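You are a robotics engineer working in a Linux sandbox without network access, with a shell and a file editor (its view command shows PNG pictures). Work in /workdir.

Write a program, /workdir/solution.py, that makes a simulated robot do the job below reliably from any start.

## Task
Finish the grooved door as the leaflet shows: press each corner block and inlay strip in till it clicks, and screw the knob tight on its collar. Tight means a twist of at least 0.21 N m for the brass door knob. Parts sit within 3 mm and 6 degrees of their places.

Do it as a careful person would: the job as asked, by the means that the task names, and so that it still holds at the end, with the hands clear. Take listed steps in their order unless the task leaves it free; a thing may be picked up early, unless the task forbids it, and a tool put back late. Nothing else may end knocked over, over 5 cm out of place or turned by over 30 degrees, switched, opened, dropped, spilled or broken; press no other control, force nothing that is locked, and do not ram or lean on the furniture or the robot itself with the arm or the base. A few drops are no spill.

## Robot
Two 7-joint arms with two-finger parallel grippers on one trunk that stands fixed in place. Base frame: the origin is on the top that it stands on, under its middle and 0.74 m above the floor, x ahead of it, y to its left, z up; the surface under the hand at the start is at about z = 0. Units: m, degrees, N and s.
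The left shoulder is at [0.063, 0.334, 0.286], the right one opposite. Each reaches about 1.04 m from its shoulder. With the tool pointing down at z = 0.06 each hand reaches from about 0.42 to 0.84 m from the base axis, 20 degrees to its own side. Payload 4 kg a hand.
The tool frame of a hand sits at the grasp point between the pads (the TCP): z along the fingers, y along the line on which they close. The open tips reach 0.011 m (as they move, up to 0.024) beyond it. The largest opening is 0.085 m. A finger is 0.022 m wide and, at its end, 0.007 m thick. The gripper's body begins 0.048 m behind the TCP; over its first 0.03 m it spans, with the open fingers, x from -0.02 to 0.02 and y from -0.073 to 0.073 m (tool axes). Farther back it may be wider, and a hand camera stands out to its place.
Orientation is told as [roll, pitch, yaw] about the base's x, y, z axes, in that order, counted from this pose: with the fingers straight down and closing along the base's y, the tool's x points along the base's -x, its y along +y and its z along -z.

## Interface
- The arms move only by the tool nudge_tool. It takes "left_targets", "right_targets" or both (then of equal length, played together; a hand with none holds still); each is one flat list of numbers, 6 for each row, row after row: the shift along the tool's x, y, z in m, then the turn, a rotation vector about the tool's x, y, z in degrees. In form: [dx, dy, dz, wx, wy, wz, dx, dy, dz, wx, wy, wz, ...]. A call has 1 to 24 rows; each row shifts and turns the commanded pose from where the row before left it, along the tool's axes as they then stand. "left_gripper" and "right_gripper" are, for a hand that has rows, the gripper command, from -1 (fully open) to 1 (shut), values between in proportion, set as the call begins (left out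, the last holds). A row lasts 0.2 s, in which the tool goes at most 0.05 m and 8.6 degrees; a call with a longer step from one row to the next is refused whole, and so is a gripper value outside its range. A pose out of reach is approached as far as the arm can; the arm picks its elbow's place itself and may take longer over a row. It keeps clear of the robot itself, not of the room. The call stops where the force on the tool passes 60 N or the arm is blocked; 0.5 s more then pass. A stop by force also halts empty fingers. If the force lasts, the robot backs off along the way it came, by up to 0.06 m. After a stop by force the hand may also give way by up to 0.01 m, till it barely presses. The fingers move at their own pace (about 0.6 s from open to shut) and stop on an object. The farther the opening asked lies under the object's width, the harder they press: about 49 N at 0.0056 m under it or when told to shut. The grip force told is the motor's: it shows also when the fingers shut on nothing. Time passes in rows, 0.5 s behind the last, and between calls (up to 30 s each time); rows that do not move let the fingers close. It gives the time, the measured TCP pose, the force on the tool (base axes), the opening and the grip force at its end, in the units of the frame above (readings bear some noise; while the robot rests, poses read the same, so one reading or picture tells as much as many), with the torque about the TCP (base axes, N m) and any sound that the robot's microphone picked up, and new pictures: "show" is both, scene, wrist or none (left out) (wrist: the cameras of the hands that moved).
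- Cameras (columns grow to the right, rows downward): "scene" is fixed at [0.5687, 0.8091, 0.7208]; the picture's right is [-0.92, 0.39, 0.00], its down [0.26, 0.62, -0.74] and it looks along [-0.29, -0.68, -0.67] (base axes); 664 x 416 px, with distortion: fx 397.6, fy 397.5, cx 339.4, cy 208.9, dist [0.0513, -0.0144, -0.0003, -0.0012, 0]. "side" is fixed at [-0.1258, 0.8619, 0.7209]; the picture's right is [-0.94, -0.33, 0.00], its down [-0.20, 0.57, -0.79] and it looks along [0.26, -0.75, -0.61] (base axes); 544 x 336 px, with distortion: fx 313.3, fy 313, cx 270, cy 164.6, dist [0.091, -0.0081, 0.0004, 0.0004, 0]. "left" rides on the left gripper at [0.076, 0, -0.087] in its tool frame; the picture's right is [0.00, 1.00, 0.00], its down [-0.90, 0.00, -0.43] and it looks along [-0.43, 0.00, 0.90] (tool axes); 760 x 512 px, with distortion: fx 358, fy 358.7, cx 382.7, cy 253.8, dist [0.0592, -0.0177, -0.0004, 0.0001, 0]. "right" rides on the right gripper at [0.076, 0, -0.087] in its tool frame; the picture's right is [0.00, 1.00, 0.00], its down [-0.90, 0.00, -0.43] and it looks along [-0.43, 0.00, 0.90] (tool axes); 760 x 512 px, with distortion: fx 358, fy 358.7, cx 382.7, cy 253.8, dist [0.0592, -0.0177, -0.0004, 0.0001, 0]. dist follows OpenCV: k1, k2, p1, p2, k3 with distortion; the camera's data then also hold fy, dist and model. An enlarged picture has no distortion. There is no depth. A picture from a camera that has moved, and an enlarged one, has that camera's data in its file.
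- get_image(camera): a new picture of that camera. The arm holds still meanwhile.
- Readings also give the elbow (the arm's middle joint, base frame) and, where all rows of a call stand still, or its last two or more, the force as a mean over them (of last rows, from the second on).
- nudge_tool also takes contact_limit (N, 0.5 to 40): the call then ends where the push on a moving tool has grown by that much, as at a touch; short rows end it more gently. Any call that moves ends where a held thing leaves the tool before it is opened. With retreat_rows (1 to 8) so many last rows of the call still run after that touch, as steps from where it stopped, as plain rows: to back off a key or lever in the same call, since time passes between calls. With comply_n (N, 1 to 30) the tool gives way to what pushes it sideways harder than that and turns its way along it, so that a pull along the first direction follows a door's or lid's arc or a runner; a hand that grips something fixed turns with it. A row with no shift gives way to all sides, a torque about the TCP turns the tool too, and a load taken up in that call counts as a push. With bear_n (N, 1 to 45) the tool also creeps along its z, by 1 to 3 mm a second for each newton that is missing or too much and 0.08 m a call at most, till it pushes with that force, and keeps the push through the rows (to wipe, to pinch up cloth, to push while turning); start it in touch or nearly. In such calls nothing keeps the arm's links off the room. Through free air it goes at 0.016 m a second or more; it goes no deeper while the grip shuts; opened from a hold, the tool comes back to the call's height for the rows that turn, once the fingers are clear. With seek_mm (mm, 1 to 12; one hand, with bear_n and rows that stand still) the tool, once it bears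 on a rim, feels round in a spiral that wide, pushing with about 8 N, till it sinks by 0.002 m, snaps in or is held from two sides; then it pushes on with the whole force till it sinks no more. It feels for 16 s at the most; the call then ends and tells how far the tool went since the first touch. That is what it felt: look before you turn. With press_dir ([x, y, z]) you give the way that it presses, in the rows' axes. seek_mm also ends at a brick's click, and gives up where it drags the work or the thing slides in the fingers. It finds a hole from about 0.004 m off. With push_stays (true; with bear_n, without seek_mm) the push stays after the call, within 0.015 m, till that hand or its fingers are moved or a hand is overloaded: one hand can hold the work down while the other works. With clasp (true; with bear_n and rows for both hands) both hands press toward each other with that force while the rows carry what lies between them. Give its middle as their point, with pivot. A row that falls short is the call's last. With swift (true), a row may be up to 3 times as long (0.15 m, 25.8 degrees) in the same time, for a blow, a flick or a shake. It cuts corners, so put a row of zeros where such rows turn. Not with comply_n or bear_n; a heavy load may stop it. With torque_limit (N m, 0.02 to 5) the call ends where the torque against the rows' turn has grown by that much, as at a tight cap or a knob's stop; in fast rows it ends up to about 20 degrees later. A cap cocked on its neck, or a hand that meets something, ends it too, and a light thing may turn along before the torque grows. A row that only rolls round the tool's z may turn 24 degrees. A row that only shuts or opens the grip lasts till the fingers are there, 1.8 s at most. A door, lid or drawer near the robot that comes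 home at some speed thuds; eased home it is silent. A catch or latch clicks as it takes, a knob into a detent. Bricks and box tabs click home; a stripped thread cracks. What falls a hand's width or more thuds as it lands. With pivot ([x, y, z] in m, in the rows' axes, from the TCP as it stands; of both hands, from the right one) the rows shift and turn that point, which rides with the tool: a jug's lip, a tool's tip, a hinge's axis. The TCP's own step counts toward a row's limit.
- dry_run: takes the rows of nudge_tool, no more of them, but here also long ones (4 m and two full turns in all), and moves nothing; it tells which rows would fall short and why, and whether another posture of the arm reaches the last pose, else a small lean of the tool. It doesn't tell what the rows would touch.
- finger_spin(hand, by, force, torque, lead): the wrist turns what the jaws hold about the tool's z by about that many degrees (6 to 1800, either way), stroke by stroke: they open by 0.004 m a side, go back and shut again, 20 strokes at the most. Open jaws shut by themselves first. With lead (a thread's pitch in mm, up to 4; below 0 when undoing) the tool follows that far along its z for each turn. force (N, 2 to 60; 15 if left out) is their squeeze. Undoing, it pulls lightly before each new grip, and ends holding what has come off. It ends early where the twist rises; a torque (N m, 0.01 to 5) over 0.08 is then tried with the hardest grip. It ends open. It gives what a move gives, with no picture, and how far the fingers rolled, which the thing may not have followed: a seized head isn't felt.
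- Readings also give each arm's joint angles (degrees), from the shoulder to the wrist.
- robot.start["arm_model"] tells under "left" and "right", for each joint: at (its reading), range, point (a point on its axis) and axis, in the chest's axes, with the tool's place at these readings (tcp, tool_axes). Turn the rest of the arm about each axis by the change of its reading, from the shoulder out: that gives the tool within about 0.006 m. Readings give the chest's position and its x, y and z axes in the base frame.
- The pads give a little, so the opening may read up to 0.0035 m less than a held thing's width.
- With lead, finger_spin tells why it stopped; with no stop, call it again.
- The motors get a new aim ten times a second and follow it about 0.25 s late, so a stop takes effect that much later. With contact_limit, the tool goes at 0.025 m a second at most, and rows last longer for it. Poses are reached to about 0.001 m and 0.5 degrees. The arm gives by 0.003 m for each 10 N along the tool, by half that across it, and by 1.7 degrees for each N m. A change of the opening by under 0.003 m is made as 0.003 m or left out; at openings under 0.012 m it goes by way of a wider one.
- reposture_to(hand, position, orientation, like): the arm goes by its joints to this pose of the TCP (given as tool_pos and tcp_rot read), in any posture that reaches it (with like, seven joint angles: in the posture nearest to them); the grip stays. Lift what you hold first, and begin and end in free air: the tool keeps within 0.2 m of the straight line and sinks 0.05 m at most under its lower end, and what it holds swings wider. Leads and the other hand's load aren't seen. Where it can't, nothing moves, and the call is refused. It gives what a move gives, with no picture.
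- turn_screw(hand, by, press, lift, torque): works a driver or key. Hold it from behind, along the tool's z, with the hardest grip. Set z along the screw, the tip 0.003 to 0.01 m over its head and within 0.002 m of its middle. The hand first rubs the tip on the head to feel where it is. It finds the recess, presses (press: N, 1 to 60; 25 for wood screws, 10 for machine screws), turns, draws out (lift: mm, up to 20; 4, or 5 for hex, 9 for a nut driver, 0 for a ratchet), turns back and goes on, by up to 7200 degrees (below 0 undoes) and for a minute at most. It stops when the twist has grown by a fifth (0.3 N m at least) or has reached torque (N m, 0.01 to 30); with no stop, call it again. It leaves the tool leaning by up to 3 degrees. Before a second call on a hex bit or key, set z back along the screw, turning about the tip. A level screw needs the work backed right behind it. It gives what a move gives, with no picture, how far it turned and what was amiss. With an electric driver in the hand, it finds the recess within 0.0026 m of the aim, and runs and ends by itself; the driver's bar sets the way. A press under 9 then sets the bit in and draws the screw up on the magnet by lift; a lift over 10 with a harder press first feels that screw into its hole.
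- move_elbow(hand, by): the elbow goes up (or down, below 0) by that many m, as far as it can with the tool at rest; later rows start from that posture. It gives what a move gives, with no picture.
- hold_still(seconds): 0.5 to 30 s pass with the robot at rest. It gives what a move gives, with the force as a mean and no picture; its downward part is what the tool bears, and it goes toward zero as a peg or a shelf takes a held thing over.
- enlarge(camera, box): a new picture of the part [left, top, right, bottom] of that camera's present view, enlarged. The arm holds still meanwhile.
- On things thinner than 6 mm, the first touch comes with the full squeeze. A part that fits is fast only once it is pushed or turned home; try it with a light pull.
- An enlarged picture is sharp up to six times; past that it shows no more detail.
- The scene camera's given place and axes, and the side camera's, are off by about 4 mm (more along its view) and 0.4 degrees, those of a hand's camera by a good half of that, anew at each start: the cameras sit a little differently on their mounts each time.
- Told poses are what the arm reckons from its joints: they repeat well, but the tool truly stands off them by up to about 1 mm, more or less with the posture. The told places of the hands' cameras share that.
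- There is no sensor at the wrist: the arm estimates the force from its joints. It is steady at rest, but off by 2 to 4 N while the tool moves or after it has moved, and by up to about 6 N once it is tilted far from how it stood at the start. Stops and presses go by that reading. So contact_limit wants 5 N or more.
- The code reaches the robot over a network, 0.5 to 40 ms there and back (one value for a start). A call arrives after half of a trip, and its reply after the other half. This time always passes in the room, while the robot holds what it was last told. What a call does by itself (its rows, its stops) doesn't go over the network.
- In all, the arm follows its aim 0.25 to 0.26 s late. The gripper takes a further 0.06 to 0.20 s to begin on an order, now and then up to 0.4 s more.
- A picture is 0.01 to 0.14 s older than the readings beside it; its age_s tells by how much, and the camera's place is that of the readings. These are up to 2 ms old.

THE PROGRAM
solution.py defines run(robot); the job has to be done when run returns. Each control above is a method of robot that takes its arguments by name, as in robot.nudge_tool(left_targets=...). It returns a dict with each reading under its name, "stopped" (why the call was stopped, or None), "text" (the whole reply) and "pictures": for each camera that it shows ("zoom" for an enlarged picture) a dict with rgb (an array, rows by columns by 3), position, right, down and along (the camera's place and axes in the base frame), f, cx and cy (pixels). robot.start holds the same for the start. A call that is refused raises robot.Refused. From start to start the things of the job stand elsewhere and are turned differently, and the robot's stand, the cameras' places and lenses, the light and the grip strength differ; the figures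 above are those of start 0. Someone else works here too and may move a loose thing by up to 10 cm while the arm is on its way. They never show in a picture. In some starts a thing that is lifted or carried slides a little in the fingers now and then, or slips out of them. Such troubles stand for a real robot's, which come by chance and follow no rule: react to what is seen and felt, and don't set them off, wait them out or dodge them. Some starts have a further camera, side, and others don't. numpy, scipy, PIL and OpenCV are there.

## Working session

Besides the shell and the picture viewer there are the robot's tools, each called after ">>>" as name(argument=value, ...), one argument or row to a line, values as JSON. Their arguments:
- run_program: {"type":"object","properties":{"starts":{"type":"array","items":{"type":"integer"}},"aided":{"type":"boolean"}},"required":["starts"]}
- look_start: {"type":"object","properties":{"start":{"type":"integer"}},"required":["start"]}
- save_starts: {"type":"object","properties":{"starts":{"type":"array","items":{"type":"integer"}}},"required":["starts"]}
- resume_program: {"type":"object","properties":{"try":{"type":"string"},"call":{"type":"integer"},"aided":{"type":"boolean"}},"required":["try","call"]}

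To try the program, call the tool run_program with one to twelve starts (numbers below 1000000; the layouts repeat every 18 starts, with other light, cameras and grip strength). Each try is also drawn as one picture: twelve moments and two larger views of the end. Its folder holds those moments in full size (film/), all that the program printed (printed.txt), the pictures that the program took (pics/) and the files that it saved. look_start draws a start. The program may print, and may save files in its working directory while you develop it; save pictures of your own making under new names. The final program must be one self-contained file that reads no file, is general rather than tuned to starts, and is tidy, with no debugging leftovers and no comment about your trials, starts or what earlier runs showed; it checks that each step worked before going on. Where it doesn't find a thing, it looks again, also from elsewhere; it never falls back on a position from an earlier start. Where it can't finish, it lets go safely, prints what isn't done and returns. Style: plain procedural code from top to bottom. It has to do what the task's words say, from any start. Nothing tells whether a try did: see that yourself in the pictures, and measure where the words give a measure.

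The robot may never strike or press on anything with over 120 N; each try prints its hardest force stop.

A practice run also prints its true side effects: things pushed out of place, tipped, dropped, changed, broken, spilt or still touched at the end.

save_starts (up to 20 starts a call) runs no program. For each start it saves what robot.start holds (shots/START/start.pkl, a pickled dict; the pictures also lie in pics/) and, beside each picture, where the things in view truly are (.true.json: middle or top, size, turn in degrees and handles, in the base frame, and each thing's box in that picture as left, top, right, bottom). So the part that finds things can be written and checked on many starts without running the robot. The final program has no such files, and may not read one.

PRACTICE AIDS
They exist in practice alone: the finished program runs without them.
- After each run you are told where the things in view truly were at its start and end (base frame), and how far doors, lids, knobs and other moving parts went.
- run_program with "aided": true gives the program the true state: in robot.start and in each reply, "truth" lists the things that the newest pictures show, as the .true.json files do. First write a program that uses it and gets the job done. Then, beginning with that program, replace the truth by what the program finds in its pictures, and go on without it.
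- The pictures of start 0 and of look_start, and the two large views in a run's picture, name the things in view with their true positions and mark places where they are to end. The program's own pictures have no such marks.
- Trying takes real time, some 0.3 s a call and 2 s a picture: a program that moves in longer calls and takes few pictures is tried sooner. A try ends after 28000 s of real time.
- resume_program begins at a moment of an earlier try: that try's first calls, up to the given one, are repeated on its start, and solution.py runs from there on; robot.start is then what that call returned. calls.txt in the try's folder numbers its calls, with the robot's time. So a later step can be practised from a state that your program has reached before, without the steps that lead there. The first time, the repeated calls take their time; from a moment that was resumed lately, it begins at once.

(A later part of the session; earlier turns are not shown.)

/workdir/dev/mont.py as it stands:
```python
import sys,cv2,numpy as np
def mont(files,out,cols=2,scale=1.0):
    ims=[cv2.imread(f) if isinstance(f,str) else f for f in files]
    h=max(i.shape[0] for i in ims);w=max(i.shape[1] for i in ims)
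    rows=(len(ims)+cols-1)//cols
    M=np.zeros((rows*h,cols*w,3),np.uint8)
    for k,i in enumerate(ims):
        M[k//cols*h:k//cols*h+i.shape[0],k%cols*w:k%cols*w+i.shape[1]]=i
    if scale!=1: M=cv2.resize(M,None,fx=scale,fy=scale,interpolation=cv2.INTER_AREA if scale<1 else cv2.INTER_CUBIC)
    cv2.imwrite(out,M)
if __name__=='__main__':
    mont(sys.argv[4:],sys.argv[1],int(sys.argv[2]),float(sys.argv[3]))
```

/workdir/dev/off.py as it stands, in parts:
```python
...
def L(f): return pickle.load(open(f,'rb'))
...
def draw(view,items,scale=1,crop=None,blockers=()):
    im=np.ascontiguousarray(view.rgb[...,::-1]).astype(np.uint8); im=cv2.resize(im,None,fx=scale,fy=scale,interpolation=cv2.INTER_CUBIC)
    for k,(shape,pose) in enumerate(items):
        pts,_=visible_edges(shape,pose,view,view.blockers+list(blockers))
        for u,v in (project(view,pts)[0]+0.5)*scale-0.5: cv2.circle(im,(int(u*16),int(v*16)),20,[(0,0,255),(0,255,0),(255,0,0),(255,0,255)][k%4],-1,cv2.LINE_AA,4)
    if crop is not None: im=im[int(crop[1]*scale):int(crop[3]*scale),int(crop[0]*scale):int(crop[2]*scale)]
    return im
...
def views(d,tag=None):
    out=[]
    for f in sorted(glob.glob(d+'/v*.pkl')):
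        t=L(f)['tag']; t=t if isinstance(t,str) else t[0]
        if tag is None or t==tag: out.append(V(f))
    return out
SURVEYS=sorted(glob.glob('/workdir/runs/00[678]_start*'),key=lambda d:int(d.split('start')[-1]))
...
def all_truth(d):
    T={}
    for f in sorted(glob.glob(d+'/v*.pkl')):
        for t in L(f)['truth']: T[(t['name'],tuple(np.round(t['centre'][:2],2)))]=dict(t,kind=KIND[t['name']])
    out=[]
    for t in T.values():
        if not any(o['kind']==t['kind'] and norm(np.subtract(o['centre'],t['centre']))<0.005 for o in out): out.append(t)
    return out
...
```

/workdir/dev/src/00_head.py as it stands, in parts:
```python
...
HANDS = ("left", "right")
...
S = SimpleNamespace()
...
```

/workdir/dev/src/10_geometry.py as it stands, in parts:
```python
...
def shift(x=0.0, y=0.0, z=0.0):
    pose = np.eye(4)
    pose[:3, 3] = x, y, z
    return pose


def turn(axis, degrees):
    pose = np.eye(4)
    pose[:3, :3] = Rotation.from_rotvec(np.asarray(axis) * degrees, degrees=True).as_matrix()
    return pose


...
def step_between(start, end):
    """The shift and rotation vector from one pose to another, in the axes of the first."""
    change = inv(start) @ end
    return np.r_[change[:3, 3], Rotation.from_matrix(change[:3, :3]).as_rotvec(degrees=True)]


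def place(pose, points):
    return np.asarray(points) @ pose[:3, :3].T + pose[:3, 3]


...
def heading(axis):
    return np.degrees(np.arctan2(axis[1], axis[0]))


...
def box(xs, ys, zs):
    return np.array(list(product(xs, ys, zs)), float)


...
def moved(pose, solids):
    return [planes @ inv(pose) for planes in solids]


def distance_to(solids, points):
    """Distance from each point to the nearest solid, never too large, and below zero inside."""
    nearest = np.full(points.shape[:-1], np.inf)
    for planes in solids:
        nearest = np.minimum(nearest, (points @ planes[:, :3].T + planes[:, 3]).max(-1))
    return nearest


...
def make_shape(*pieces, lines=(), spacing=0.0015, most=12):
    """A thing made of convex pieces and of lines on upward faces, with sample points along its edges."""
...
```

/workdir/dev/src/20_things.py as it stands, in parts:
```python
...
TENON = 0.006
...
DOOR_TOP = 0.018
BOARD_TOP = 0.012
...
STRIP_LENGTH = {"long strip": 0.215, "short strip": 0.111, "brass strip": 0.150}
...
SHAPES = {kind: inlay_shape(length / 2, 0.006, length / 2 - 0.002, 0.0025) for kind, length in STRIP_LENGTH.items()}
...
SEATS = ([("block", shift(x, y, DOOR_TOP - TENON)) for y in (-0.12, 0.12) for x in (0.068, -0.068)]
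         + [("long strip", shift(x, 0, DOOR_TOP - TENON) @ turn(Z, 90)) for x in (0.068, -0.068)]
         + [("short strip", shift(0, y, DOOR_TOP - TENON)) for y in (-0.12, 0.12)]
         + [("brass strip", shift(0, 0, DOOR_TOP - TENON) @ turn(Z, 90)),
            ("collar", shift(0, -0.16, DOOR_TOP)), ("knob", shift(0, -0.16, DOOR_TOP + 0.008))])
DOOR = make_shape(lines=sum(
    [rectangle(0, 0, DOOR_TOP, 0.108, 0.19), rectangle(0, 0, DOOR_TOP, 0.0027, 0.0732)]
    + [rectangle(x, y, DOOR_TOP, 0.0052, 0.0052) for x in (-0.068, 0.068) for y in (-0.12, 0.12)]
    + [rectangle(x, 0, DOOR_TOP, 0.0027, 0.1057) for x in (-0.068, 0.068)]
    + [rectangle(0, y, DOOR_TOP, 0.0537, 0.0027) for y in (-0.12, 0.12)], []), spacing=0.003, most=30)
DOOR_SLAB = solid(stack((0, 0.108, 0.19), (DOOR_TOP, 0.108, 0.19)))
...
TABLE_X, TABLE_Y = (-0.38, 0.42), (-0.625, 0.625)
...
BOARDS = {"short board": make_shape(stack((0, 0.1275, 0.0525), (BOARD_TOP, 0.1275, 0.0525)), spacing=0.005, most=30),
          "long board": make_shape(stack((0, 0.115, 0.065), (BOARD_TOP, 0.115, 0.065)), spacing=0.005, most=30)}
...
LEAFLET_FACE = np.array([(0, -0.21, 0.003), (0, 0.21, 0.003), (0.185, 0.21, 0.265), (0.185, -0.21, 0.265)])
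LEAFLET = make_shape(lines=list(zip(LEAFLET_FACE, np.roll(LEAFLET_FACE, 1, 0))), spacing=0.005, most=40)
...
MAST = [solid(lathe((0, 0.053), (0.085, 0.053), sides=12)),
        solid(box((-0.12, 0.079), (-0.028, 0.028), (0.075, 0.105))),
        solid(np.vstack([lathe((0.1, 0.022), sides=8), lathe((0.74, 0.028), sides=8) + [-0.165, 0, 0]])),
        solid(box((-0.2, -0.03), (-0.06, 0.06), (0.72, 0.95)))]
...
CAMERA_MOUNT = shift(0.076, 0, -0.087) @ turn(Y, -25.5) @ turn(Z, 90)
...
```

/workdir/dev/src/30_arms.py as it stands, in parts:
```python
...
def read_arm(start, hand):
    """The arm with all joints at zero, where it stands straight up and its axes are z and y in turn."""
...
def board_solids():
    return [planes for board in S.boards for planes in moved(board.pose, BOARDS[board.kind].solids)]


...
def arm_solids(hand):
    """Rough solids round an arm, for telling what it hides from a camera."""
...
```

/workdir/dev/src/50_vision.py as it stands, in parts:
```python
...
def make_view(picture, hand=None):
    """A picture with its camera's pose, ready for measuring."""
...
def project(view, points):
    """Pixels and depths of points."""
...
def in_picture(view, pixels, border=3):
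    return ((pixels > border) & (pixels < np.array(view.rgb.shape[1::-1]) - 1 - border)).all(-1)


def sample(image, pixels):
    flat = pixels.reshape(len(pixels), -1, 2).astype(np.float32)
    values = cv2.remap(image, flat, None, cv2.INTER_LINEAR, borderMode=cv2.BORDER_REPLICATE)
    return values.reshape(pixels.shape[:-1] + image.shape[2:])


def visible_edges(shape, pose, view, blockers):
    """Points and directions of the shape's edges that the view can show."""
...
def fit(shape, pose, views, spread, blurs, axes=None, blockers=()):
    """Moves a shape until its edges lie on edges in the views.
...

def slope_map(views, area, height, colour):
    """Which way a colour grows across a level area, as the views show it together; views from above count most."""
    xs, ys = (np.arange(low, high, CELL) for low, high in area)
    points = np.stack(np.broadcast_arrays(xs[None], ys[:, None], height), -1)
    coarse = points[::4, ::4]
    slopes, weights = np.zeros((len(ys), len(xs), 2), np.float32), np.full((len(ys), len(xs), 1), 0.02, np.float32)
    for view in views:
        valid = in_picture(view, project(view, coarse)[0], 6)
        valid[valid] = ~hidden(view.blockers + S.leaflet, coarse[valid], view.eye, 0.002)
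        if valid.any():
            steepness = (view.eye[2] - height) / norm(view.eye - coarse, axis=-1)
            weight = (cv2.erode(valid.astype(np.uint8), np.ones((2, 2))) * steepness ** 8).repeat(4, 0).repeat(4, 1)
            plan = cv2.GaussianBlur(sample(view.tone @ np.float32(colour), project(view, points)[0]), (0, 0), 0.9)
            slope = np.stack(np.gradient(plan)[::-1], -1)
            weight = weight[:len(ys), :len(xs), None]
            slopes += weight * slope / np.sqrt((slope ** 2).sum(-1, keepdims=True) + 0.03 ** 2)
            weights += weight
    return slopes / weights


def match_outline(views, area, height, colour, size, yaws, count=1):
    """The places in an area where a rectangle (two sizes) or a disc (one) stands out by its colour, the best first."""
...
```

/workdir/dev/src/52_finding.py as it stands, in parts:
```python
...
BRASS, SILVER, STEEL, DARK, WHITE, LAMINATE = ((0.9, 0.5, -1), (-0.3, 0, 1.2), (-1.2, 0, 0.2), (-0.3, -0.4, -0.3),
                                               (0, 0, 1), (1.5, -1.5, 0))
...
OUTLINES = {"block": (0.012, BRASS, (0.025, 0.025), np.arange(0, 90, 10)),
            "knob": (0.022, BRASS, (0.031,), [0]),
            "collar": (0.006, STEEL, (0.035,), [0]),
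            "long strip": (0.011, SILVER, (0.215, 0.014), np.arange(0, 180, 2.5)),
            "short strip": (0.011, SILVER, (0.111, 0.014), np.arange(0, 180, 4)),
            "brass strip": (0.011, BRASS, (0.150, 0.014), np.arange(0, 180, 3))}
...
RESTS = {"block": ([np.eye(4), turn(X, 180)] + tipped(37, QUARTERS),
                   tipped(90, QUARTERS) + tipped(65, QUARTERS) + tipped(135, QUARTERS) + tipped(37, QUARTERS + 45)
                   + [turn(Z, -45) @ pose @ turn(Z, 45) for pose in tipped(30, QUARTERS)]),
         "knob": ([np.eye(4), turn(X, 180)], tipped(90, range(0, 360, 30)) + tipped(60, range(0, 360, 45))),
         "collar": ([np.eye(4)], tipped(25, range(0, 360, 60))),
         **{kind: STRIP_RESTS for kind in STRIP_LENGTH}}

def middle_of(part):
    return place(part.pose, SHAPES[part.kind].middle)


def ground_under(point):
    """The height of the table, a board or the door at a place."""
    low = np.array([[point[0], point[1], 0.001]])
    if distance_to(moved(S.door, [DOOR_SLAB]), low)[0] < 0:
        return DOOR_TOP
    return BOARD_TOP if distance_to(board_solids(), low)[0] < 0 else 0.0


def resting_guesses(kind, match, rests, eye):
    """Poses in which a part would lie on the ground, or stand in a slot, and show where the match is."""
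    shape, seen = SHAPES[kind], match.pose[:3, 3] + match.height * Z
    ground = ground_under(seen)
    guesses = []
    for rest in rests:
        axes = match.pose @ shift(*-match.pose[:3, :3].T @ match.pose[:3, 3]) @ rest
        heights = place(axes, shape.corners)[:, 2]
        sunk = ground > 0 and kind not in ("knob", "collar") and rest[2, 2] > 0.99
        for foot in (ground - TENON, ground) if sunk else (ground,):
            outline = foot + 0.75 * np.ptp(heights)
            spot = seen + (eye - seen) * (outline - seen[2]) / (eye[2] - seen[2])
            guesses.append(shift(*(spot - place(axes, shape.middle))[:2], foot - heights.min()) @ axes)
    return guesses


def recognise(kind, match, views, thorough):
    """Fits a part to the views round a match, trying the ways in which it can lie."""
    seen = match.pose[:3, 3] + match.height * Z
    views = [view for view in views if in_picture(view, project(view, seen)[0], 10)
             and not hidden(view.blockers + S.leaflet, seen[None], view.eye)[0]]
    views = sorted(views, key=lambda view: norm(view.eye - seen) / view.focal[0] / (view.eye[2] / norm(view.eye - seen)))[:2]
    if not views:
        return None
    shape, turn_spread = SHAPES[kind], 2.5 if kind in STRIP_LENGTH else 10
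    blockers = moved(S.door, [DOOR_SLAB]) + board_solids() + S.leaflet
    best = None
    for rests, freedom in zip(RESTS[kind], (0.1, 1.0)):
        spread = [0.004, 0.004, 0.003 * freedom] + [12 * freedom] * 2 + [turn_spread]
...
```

View /workdir/dev/m.png

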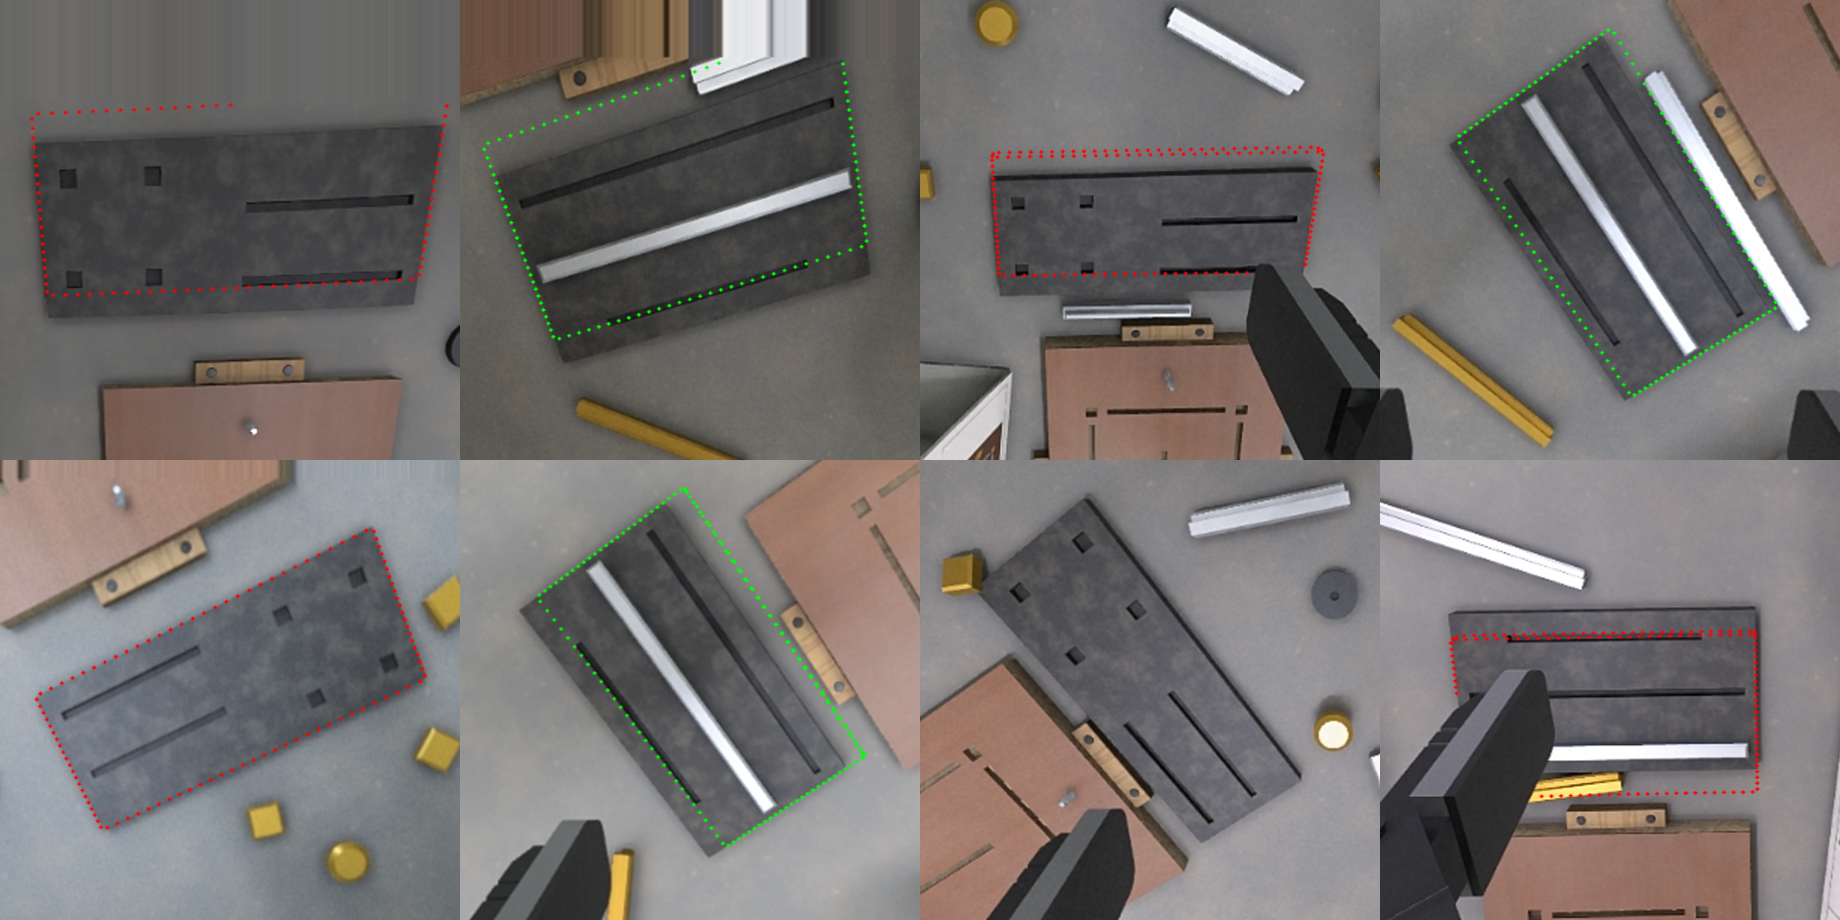

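```bash
cd /workdir; python3 - <<'E'
p='dev/src/50_vision.py'; s=open(p).read()
s=s.replace('''def slope_map(''','''def best_fit(shape, guesses, *arguments):
    return max((fit(shape, guess, *arguments) for guess in guesses), key=lambda result: result.score)


def slope_map(''')
open(p,'w').write(s)
p='dev/src/52_finding.py'; s=open(p).read()
s=s[:s.index('def middle_of')]+'''def middle_of(part):
    return place(part.pose, SHAPES[part.kind].middle)


def spine_of(part):
    """Points along the middle of a part."""
    along = np.outer(np.linspace(-0.5, 0.5, 21), X) * STRIP_LENGTH.get(part.kind, 0)
    return place(part.pose, SHAPES[part.kind].middle + along)


def overlap(part, other):
    return distance_to(moved(other.pose, SHAPES[other.kind].solids), spine_of(part)[1:-1]).min() < 0.002


def still_needed(kind):
    return sum(each == kind for each, _ in SEATS) - sum(part.kind == kind for part in S.seated)


def ground_under(point):
    """The height of the table, a board or the door at a place."""
    low = np.array([[point[0], point[1], 0.001]])
    if distance_to(moved(S.door, [DOOR_SLAB]), low)[0] < 0:
        return DOOR_TOP
    return BOARD_TOP if distance_to(board_solids(), low)[0] < 0 else 0.0


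def resting_poses(kind, seen, yaw, rests, eye):
    """Poses in which a part would lie on the ground, or stand in a slot, and show at the point seen from the eye."""
    shape, ground, poses = SHAPES[kind], ground_under(seen), []
    for rest in rests:
        axes = turn(Z, yaw) @ rest
        heights = place(axes, shape.corners)[:, 2]
        sunk = ground > 0 and kind not in ("knob", "collar") and rest[2, 2] > 0.99
        for foot in (ground - TENON, ground) if sunk else (ground,):
            spot = seen + (eye - seen) * (foot + 0.75 * np.ptp(heights) - seen[2]) / (eye[2] - seen[2])
            poses.append(shift(*(spot - place(axes, shape.middle))[:2], foot - heights.min()) @ axes)
    return poses


def find_parts(views, area):
    """Roughly where the views show loose parts in an area."""
    candidates = []
    for kind, (height, colour, size, yaws) in OUTLINES.items():
        for lift in (0, 0.012) if still_needed(kind) else ():
            for match in match_outline(views, area, height + lift, colour, size, yaws, 7):
                seen, yaw = match.pose[:3, 3] + (height + lift) * Z, heading(match.pose[:3, 0])
                eye = min((view.eye for view in views), key=lambda eye: norm(eye - seen))
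                pose = resting_poses(kind, seen, yaw, [np.eye(4)], eye)[0]
                merit = match.response + 0.9 * max(0, size[0] - 0.111) - 0.04 * (lift > 0 and ground_under(seen) == 0)
                candidates.append(SimpleNamespace(kind=kind, pose=pose, seen=seen, yaw=yaw, merit=merit))
    parts = []
    for part in sorted(candidates, key=lambda part: -part.merit):
        if part.merit > 0.68 and sum(other.kind == part.kind for other in parts) < still_needed(part.kind) \\
                and not any(overlap(part, other) or overlap(other, part) for other in parts + S.seated):
            parts.append(part)
    return parts


def recognise(kind, part, views):
    """Fits a kind of part to close views of a roughly known one, trying the ways in which it can lie."""
    blockers = moved(S.door, [DOOR_SLAB]) + board_solids() + S.leaflet
    best = SimpleNamespace(score=-np.inf)
    for rests, freedom in zip(RESTS[kind], (0.1, 1.0)):
        spread = [0.006, 0.004, 0.003 * freedom, 12 * freedom, 12 * freedom, 3 if kind in STRIP_LENGTH else 12]
        result = best_fit(SHAPES[kind], resting_poses(kind, part.seen, part.yaw, rests, views[0].eye), views, spread,
                          [0.002, 0.001, 0.0005, 0.00025], turn(Z, part.yaw), blockers)
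        if result.score > best.score + 6:
            best = result
        if best.share > 0.7:
            break
    return best


def table_area():
    corners = place(S.door, box(TABLE_X, TABLE_Y, [0]))
    return np.column_stack([corners.min(0) + 0.01, corners.max(0) - 0.01])[:2]


def find_boards(views):
    """The two boards, one beyond each end of the door."""
    xs, (low, high) = table_area()
    found = {}
    for (kind, shape), (end, ys) in product(BOARDS.items(), enumerate([(low, S.door[1, 3] - 0.19), (S.door[1, 3] + 0.19, high)])):
        match, = match_outline(views, (xs, ys), BOARD_TOP, DARK, np.ptp(shape.corners, axis=0)[:2],
                               heading(S.door[:3, 0]) + np.arange(-16, 17, 2))
        nearest = sorted(views, key=lambda view: norm(view.eye - match.pose[:3, 3]))[:4]
        found[kind, end] = best_fit(shape, [match.pose @ shift(0, aside) for aside in np.arange(-0.024, 0.025, 0.008)],
                                    nearest, [0.004, 0.004, 0, 0, 0, 1.5], [0.0015, 0.0007])
        found[kind, end].kind = kind
    pairs = [[found[kind, end] for kind, end in zip(BOARDS, ends)] for ends in ((0, 1), (1, 0))]
    return [board for board in max(pairs, key=lambda pair: pair[0].share + pair[1].share) if board.share > 0.3]


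def find_door(views):
    """The door's pose, or None."""
    match, = match_outline(views, ((-0.1, 0.75), (-0.65, 0.65)), DOOR_TOP, LAMINATE, (0.216, 0.38), np.arange(-30, 31, 2))
    result = fit(DOOR, match.pose, views, [0.006, 0.006, 0, 0, 0, 2], [0.003, 0.002, 0.001])
    S.dbg = match.response, result.share
    return result.pose if match.response > 0.4 else None


def find_leaflet(views):
    """The leaflet's pose, from the white margin along its lower edge and its outline; or None."""
    area = S.door[:2, 3:] + [(0.11, 0.32), (-0.4, 0.4)]
    match, = match_outline(views, area, 0.004, WHITE, (0.42, 0.016), heading(S.door[:3, 0]) + np.arange(76, 105, 2))
    guesses = [match.pose @ turn(Z, -90) @ shift(x, y) for x in (-0.016, -0.008, 0) for y in np.arange(-0.03, 0.031, 0.015)]
    result = best_fit(LEAFLET, guesses, views, [0.006, 0.01, 0, 0, 0, 2], [0.003, 0.0015])
    S.dbg = match.response, result.share
    return result.pose if result.share > 0.1 else None


'''
open(p,'w').write(s)
E
cat > dev/t.py <<'E'
exec(open('/workdir/dev/off.py').read())
for d in SURVEYS[int(sys.argv[1])::2]:
    vs=views(d,'survey'); T=all_truth(d); t0=time.time(); s=d[-7:]
    S.boards=find_boards(vs); t1=time.time()
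    for b in S.boards:
        e=min([norm(b.pose[:2,3]-t['centre'][:2]) for t in T if t['kind']==b.kind]+[.099]); s+=' %s %.2f e%.0f'%(b.kind[:5],b.share,e*1e3)
    P=find_parts(vs,table_area())
    for kind in OUTLINES:
        s+=' | '+kind[:3]+' '
        for c in P:
            if c.kind!=kind: continue
            e=min([norm(middle_of(c)-t['centre']) for t in T if t['kind']==kind]+[1])
            s+=('' if e<0.012 else 'FALSE')+'%d%s '%(c.merit*100,'(%.0f)'%(e*1e3) if 0.003<e<0.012 else '')
    t2=time.time(); keep=S.leaflet; S.leaflet=[]
    p=find_leaflet(vs); l=[t for t in T if t['kind']=='leaflet'][0]; e=step_between(shift(*l['centre'][:2],0)@turn(Z,l['yaw']+90)@shift(-0.0965),p)
    print(s,round(t1-t0,1),round(t2-t1,1),'leaf',np.round(S.dbg,2),(e*[1e3,1e3,0,0,0,1])[[0,1,5]].round(),flush=True)
E
cat > dev/par.sh <<'E'
#!/bin/bash
export OMP_NUM_THREADS=1 OPENBLAS_NUM_THREADS=1; cd /workdir
(python3 $1 0 > /tmp/a.txt 2>&1 &  python3 $1 1 > /tmp/b.txt 2>&1; wait); cat /tmp/a.txt /tmp/b.txt
E
chmod +x dev/par.sh; dev/par.sh dev/t.py
```

```text
start18 short 0.44 e1 long  0.62 e1 | blo 91 89 88 85  | kno 96  | col 90  | lon 95 78  | sho 86 85  | bra 94  1.5 7.0 leaf [0.51 0.19] [110.  35.  -4.]
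start20 short 0.63 e3 long  0.67 e1 | blo 93 92 91 91  | kno 96  | col 80  | lon 97 92  | sho 88 84  | bra 95  1.1 4.2 leaf [0.52 0.22] [ 94. -24.  -3.]
start22 short 0.70 e3 long  0.62 e2 | blo 92(3) 92 90 89  | kno 96(3)  | col 79  | lon 93 90  | sho 88(3) 73(3)  | bra 94(4)  1.4 6.7 leaf [0.56 0.2 ] [ 93. -19.   8.]
start24 short 0.55 e1 long  0.67 e2 | blo 93 92 91 91  | kno 96  | col 92  | lon 94 91  | sho 89 84  | bra 91(6)  1.1 4.8 leaf [0.64 0.72] [-1.  1. -0.]
start26 short 0.63 e0 long  0.49 e1 | blo 93 92 91 88  | kno 95  | col 75(4)  | lon 89 87  | sho 87 85  | bra 85  1.3 6.8 leaf [0.66 0.47] [194.  -1.  -1.]
start28 short 0.63 e1 long  0.52 e1 | blo 90 88 88 83  | kno 97  | col 87  | lon 96 93(5)  | sho 88 81(3)  | bra 95  1.2 4.8 leaf [0.56 0.34] [102.  10.   5.]
start30 short 0.67 e2 long  0.52 e1 | blo 93 91 91 90  | kno 95  | col 86(3)  | lon 101 82  | sho 85 80  | bra 91  1.4 6.0 leaf [0.65 0.78] [-2. -0.  0.]
start32 short 0.64 e1 long  0.71 e3 | blo 93 91 91(3) 90  | kno 96  | col 90  | lon 96 93(4)  | sho 83(5) 76  | bra 94(4)  1.1 5.2 leaf [0.61 0.33] [86.  7.  2.]
start34 short 0.84 e1 long  0.75 e1 | blo 82  | kno FALSE70  | col 79  | lon 93 88  | sho  | bra 93(4)  0.9 5.0 leaf [0.56 0.67] [ 0. -1.  1.]
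start19 short 0.57 e2 long  0.75 e1 | blo 92(3) 90 89 88  | kno 97  | col 92(3)  | lon 95 95  | sho 92(3) 83  | bra 94  1.3 6.3 leaf [0.56 0.26] [68. 23.  4.]
start21 short 0.64 e1 long  0.48 e2 | blo 92 92 91 90  | kno 96  | col 80  | lon 93 85  | sho 90(3) 76  | bra 89  1.2 5.4 leaf [0.58 0.64] [1. 5. 0.]
start23 short 0.64 e1 long  0.67 e0 | blo 93 93 89 86  | kno 97  | col 95  | lon 93 91  | sho 89 82(3)  | bra 92  1.1 5.5 leaf [0.59 0.67] [-2. -1. -0.]
start25 short 0.40 e6 long  0.58 e1 | blo 94 93 93 90  | kno 97  | col 75(3)  | lon 92 90  | sho 87 84  | bra 92  1.2 5.9 leaf [0.61 0.67] [-2.  0.  1.]
start27 short 0.68 e1 long  0.75 e1 | blo 93 92 91 89  | kno 97  | col 91  | lon 90 88  | sho 79 78(3)  | bra 94  1.2 4.9 leaf [0.58 0.28] [70. 23.  4.]
start29 short 0.62 e0 long  0.74 e1 | blo 93 93 89 86  | kno 96(4)  | col 95  | lon 99 96  | sho 86 84  | bra 95  1.2 6.1 leaf [0.49 0.3 ] [52. 21.  4.]
start31 short 0.63 e2 long  0.83 e1 | blo 93 90 89 89  | kno 97  | col 91  | lon 95 94  | sho 85(3) 85  | bra 92  1.2 5.4 leaf [0.57 0.3 ] [67. 18.  4.]
start33 short 0.58 e1 long  0.68 e2 | blo 93 90 90 87  | kno 96  | col 94  | lon 97 91  | sho 89 86  | bra 94(5)  1.3 5.7 leaf [0.54 0.41] [95.  2.  6.]
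start35 short 0.46 e1 long  0.69 e1 | blo 92 90 89 87  | kno 96  | col 88  | lon 98(3) 88  | sho 85 84  | bra 94(3)  1.1 5.2 leaf [0.58 0.29] [ 94. -16.  -5.]
```

```bash
cd /workdir; python3 - <<'E'
p='dev/src/52_finding.py'; s=open(p).read()
s=s[:s.index('def find_leaflet')]+'''def find_leaflet(views):
    """The leaflet's pose, found by its white margin, or None."""
    poses = np.array([S.door @ shift(x, y) @ turn(Z, yaw) for yaw in range(-12, 13, 2) for x, y in [(0, 0)]])
    places = box(np.arange(0.11, 0.28, 0.005), np.arange(-0.2, 0.201, 0.01), [0]) @ S.door[:3, :3].T
    rim = LEAFLET.points[::4]
    inwards = np.cross(LEAFLET.tangents[::4], np.cross(*np.diff(LEAFLET_FACE[:3], axis=0)))
    inwards *= -0.005 / norm(inwards, axis=1, keepdims=True)
    merit = np.zeros((len(poses), len(places)))
    for view, (index, pose) in product(views, enumerate(poses)):
        inner, outer = (project(view, place(pose, rim + side * inwards) + places[:, None])[0] for side in (1, -1))
        contrast = sample(view.tone, inner)[..., 2] - sample(view.tone, outer)[..., 2]
        merit[index] += (np.tanh(contrast / 0.4) * in_picture(view, inner) * in_picture(view, outer)).mean(1)
    index, spot = np.unravel_index(merit.argmax(), merit.shape)
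    result = fit(LEAFLET, shift(*places[spot]) @ poses[index], views, [0.004, 0.006, 0, 0, 0, 1.5], [0.002, 0.001])
    S.dbg = merit.max(), result.share
    return result.pose if result.share > 0.3 else None


'''
s=s.replace("poses = np.array([S.door @ shift(x, y) @ turn(Z, yaw) for yaw in range(-12, 13, 2) for x, y in [(0, 0)]])","poses = [S.door @ turn(Z, yaw) for yaw in range(-12, 13, 2)]")
open(p,'w').write(s)
E
cat > dev/t.py <<'E'
exec(open('/workdir/dev/off.py').read())
for d in SURVEYS[int(sys.argv[1])::2]:
    vs=views(d,'survey'); T=all_truth(d); s=d[-7:]; S.leaflet=[]; t0=time.time(); door=S.door
    p=find_leaflet(vs); l=[t for t in T if t['kind']=='leaflet'][0]; e=step_between(shift(*l['centre'][:2],0)@turn(Z,l['yaw']+90)@shift(-0.0965),p if p is not None else np.eye(4))
    s+=' leaf %s %s %.1fs'%(np.round(S.dbg,2),(e*[1e3,1e3,0,0,0,1])[[0,1,5]].round(),time.time()-t0)
    n=int(d.split('start')[-1]); 
    st=L('/workdir/shots/%d/start.pkl'%(n%18)); S.reading=st; S.arms={h:read_arm(st,h) for h in HANDS}; S.mount={h:CAMERA_MOUNT for h in HANDS}
    sv={c:make_view(p,c if c in HANDS else None) for c,p in st['pictures'].items()}
    for c,v in sv.items():
        if c not in HANDS: v.blockers=arm_solids('left')+arm_solids('right')+MAST
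    for names in (['scene','side','left','right'],['scene','left','right']):
        t0=time.time(); p=find_door([sv[c] for c in names]); e=step_between(door,p if p is not None else np.eye(4))
        s+=' door %s %s %.1fs'%(np.round(S.dbg,2),(e*[1e3,1e3,0,0,0,1])[[0,1,5]].round(),time.time()-t0)
    r=fit(DOOR,door@shift(0.006,-0.006)@turn(Z,1),vs,[0.006,0.006,0.002,0.3,0.3,1.5],[0.004,0.002,0.001,0.0005])
    print(s,'survey %.2f'%r.share,(step_between(door,r.pose)*[1e3,1e3,1e3,1,1,1]).round(1),flush=True)
E
dev/par.sh dev/t.py
```

```text
start18 leaf [0.35 0.19] [-476.  -39.    0.] 1.3s door [0.44 0.46] [1. 1. 0.] 0.8s door [0.42 0.46] [1. 1. 0.] 0.5s survey 0.55 [-1.4 -0.3  2.  -0.6 -0.1 -0.1]
start20 leaf [0.25 0.14] [-516.  -73.    2.] 0.9s door [0.46 0.41] [ 0. -2. -0.] 0.7s door [0.46 0.45] [ 0. -2. -0.] 0.5s survey 0.58 [-0.5  0.9  0.1 -0.  -0.2 -0.1]
start22 leaf [0.36 0.35] [  6. -30.   0.] 1.1s door [0.53 0.81] [ 1. -0. -0.] 0.5s door [0.55 0.81] [ 1. -0. -0.] 0.5s survey 0.51 [-0.4  2.3  2.9  0.7  0.7  0.2]
start24 leaf [0.29 0.34] [10. 44. -0.] 1.1s door [0.53 0.55] [ 3. -9.  0.] 0.6s door [0.46 0.63] [ 3. -2.  0.] 0.5s survey 0.73 [-0.7  1.7  0.2  0.4  0.1  0.2]
start26 leaf [0.39 0.24] [-454. -104.    0.] 1.1s door [0.51 0.49] [ 3. -8. -1.] 0.5s door [0.48 0.59] [ 4. -1.  0.] 0.4s survey 0.57 [-0.2  0.1  0.5  0.2 -0.4  0. ]
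start28 leaf [0.21 0.23] [-518. -157.    0.] 1.1s door [0.58 0.52] [-3.  0. -0.] 0.6s door [0.55 0.51] [-3.  1. -0.] 0.5s survey 0.77 [ 0.5  0.4 -0.4  0.1 -0.1  0.1]
start30 leaf [0.33 0.51] [ -2. -21.   0.] 1.1s door [0.58 0.51] [ 7. -2.  0.] 0.6s door [0.57 0.53] [ 7. -2.  0.] 0.5s survey 0.53 [-0.7  1.1  2.1 -0.4  0.1 -0.1]
start32 leaf [0.27 0.22] [-509. -110.    5.] 1.1s door [0.43 0.52] [ 2.  1. -1.] 0.5s door [0.27 0.87] [-330.  -50.    0.] 0.4s survey 0.55 [-1.2  0.9  1.5  0.3  0.2  0.1]
start34 leaf [0.29 0.23] [-469. -104.    2.] 0.8s door [0.42 0.42] [-1. -0.  0.] 0.7s door [0.33 0.42] [-280. -100.    0.] 0.5s survey 0.59 [ 1.1 -0.5 -1.7  0.7  0.  -0.1]
start19 leaf [0.29 0.3 ] [-518. -150.    0.] 1.2s door [0.45 0.48] [-2. -0. -0.] 0.8s door [0.45 0.43] [-4. -1.  1.] 0.6s survey 0.79 [ 0.7  0.3 -1.  -0.2 -0.3  0. ]
start21 leaf [0.38 0.14] [-481.  -46.    0.] 1.2s door [0.51 0.57] [4. 4. 0.] 0.6s door [0.42 0.66] [ 3.  3. -0.] 0.5s survey 0.66 [-0.1 -0.8  1.8 -0.3 -0.1 -0. ]
start23 leaf [0.27 0.34] [ 20. -30.  -4.] 1.0s door [0.62 0.58] [ 3. -1.  0.] 0.6s door [0.6  0.59] [ 3. -1.  0.] 0.5s survey 0.86 [-0.3  0.7  0.6  0.  -0.1  0.1]
start25 leaf [0.51 0.16] [-415.  227.    3.] 1.3s door [0.56 0.61] [-3. -5.  0.] 0.6s door [0.34 0.7 ] [-230.  250.    0.] 0.5s survey 0.48 [ 1.1 -1.2  0.6 -0.9 -0.2 -0.2]
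start27 leaf [0.29 0.17] [-522. -140.    0.] 1.1s door [0.56 0.53] [-0. -3.  0.] 0.7s door [0.58 0.59] [ -0. -11.   0.] 0.6s survey 0.61 [ 0.1  1.2  1.9  0.4 -0.3 -0.1]
start29 leaf [0.32 0.05] [-441. -238.    5.] 1.3s door [0.57 0.48] [ 1. -1.  0.] 0.6s door [0.46 0.47] [ 1. -1. -0.] 0.5s survey 0.60 [ 1.   0.6 -0.2  0.  -0.   0.1]
start31 leaf [0.34 0.19] [-518. -150.    0.] 1.2s door [0.64 0.57] [ 3.  2. -0.] 0.6s door [0.56 0.55] [ 3.  2. -0.] 0.5s survey 0.75 [-1.  -0.3  0.3  0.2 -0.1 -0.1]
start33 leaf [0.33 0.32] [ 6. 47.  0.] 1.2s door [0.49 0.4 ] [ 1.  3. -0.] 0.7s door [0.49 0.56] [ 1.  3. -0.] 0.5s survey 0.57 [-1.6  0.5 -0.5  0.2  0.   0. ]
start35 leaf [0.27 0.23] [-519. -130.    1.] 1.1s door [0.45 0.47] [ 5. -2.  0.] 0.6s door [0.45 0.61] [5. 4. 0.] 0.5s survey 0.72 [-0.1 -0.1 -0.3 -0.3 -0.   0.1]
```

```bash
cd /workdir; cat > dev/t2.py <<'E'
exec(open('/workdir/dev/off.py').read())
ims=[]
for d in [s for s in SURVEYS if s[-2:] in('18','29')]:
    vs=views(d,'survey'); T=all_truth(d); l=[t for t in T if t['kind']=='leaflet'][0]; P=shift(*l['centre'][:2],0)@turn(Z,l['yaw']+90)@shift(-0.0965)
    vs=sorted(vs,key=lambda v:-len(visible_edges(LEAFLET,P,v,v.blockers)[0]))[:3]
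    ims+=[draw(v,[(LEAFLET,P)]) for v in vs]
mont(ims,'/workdir/dev/m.png',3,0.8)
print(LEAFLET.points[::4][:12],LEAFLET.tangents[::4][:12])
E
OMP_NUM_THREADS=1 python3 dev/t2.py
```

```text
[[ 0.0023 -0.21    0.0063]
 [ 0.0208 -0.21    0.0325]
 [ 0.0393 -0.21    0.0587]
 [ 0.0578 -0.21    0.0849]
 [ 0.0763 -0.21    0.1111]
 [ 0.0948 -0.21    0.1373]
 [ 0.1133 -0.21    0.1635]
 [ 0.1318 -0.21    0.1897]
 [ 0.1503 -0.21    0.2159]
 [ 0.1688 -0.21    0.2421]
 [ 0.      0.2047  0.003 ]
 [ 0.      0.1628  0.003 ]] [[ 0.5768  0.      0.8169]
 [ 0.5768  0.      0.8169]
 [ 0.5768  0.      0.8169]
 [ 0.5768  0.      0.8169]
 [ 0.5768  0.      0.8169]
 [ 0.5768  0.      0.8169]
 [ 0.5768  0.      0.8169]
 [ 0.5768  0.      0.8169]
 [ 0.5768  0.      0.8169]
 [ 0.5768  0.      0.8169]
 [ 0.     -1.      0.    ]
 [ 0.     -1.      0.    ]]
```

View /workdir/dev/m.png

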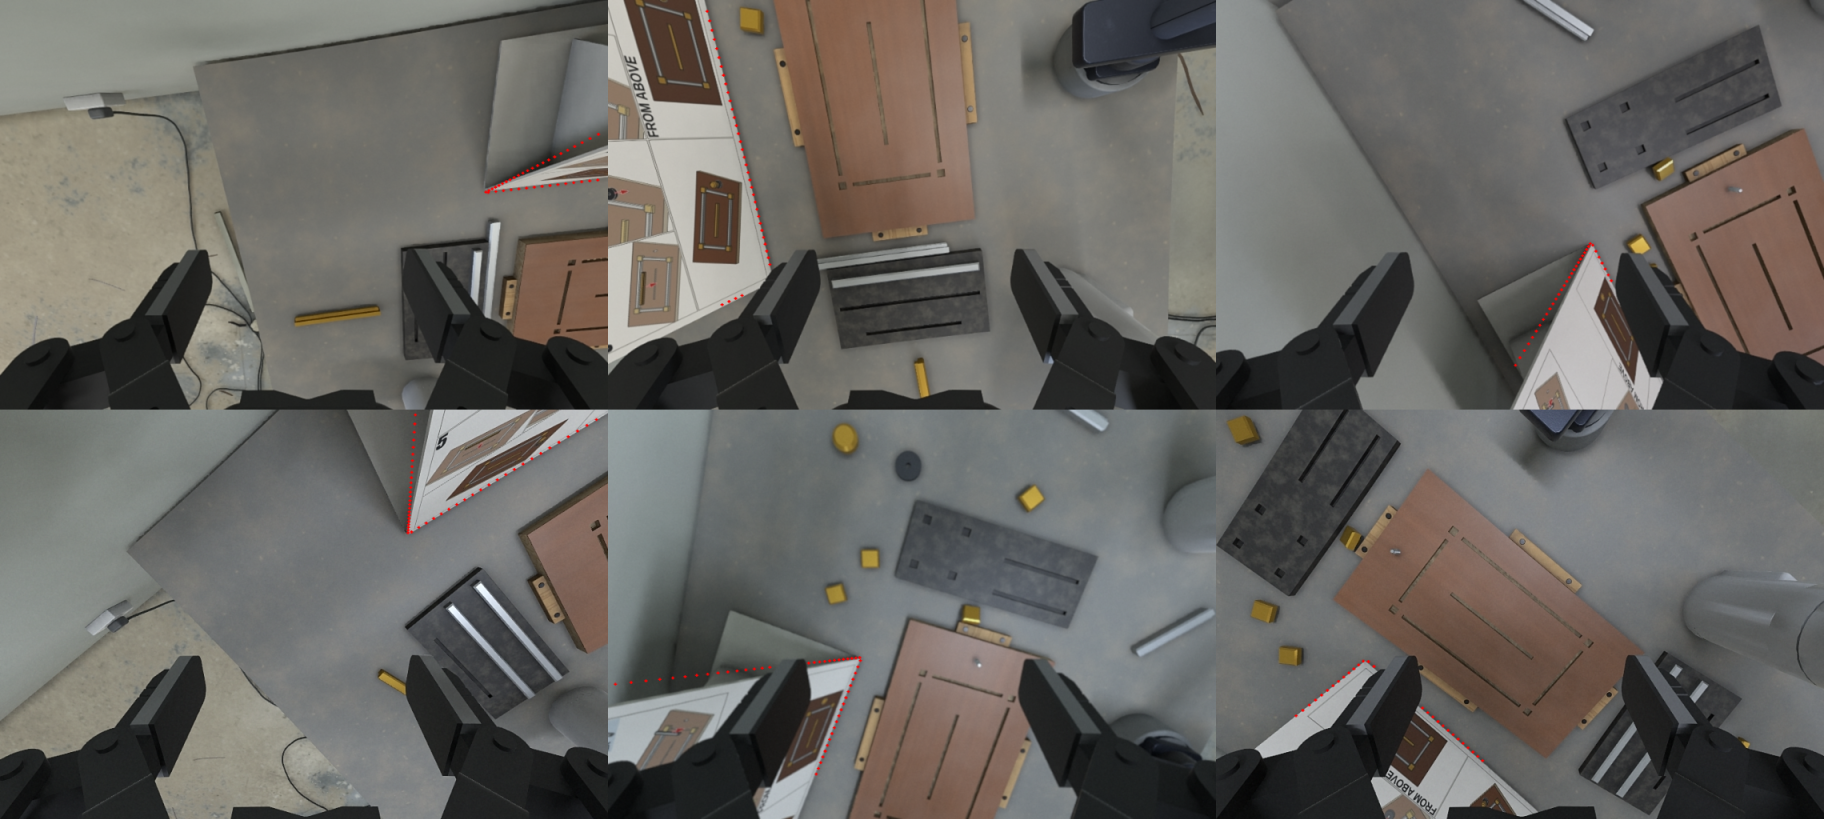

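```bash
cd /workdir; cat > dev/t2.py <<'E'
exec(open('/workdir/dev/off.py').read())
D=[]
for d in SURVEYS[::2]:
    vs=views(d,'survey'); T=all_truth(d); l=[t for t in T if t['kind']=='leaflet'][0]; P=shift(*l['centre'][:2],0)@turn(Z,l['yaw']+90)@shift(-0.0965); D.append((vs,P))
for back in np.arange(0.11,0.19,0.006):
    F=np.array([(0,-.21,.003),(0,.21,.003),(back,.21,.265),(back,-.21,.265)])
    sh=make_shape(lines=list(zip(F,np.roll(F,1,0))),spacing=0.005,most=40)
    print(round(back,3),[round(fit(sh,P,vs,[0.002,0.002,0,0,0,0.5],[0.002,0.001]).share,2) for vs,P in D])
E
OMP_NUM_THREADS=1 python3 dev/t2.py | sed 's/np.float64//g'
```

```text
0.11 [(0.55), (0.58), (0.59), (0.58), (0.41), (0.54), (0.67), (0.55), (0.53)]
0.116 [(0.52), (0.57), (0.62), (0.59), (0.42), (0.57), (0.68), (0.57), (0.56)]
0.122 [(0.49), (0.57), (0.66), (0.6), (0.43), (0.63), (0.68), (0.59), (0.58)]
0.128 [(0.5), (0.6), (0.63), (0.59), (0.47), (0.63), (0.69), (0.59), (0.57)]
0.134 [(0.53), (0.58), (0.59), (0.6), (0.5), (0.62), (0.7), (0.55), (0.61)]
0.14 [(0.5), (0.67), (0.63), (0.63), (0.51), (0.62), (0.7), (0.54), (0.57)]
0.146 [(0.56), (0.78), (0.66), (0.66), (0.57), (0.72), (0.71), (0.59), (0.69)]
0.152 [(0.64), (0.81), (0.7), (0.66), (0.54), (0.79), (0.74), (0.7), (0.73)]
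0.158 [(0.63), (0.67), (0.6), (0.68), (0.56), (0.63), (0.77), (0.71), (0.64)]
0.164 [(0.53), (0.59), (0.56), (0.68), (0.51), (0.55), (0.77), (0.63), (0.59)]
0.17 [(0.49), (0.58), (0.56), (0.64), (0.47), (0.53), (0.75), (0.56), (0.57)]
0.176 [(0.47), (0.53), (0.57), (0.63), (0.46), (0.51), (0.74), (0.53), (0.57)]
0.182 [(0.46), (0.54), (0.59), (0.61), (0.45), (0.49), (0.72), (0.53), (0.55)]
0.188 [(0.44), (0.53), (0.6), (0.59), (0.44), (0.49), (0.7), (0.52), (0.55)]
```

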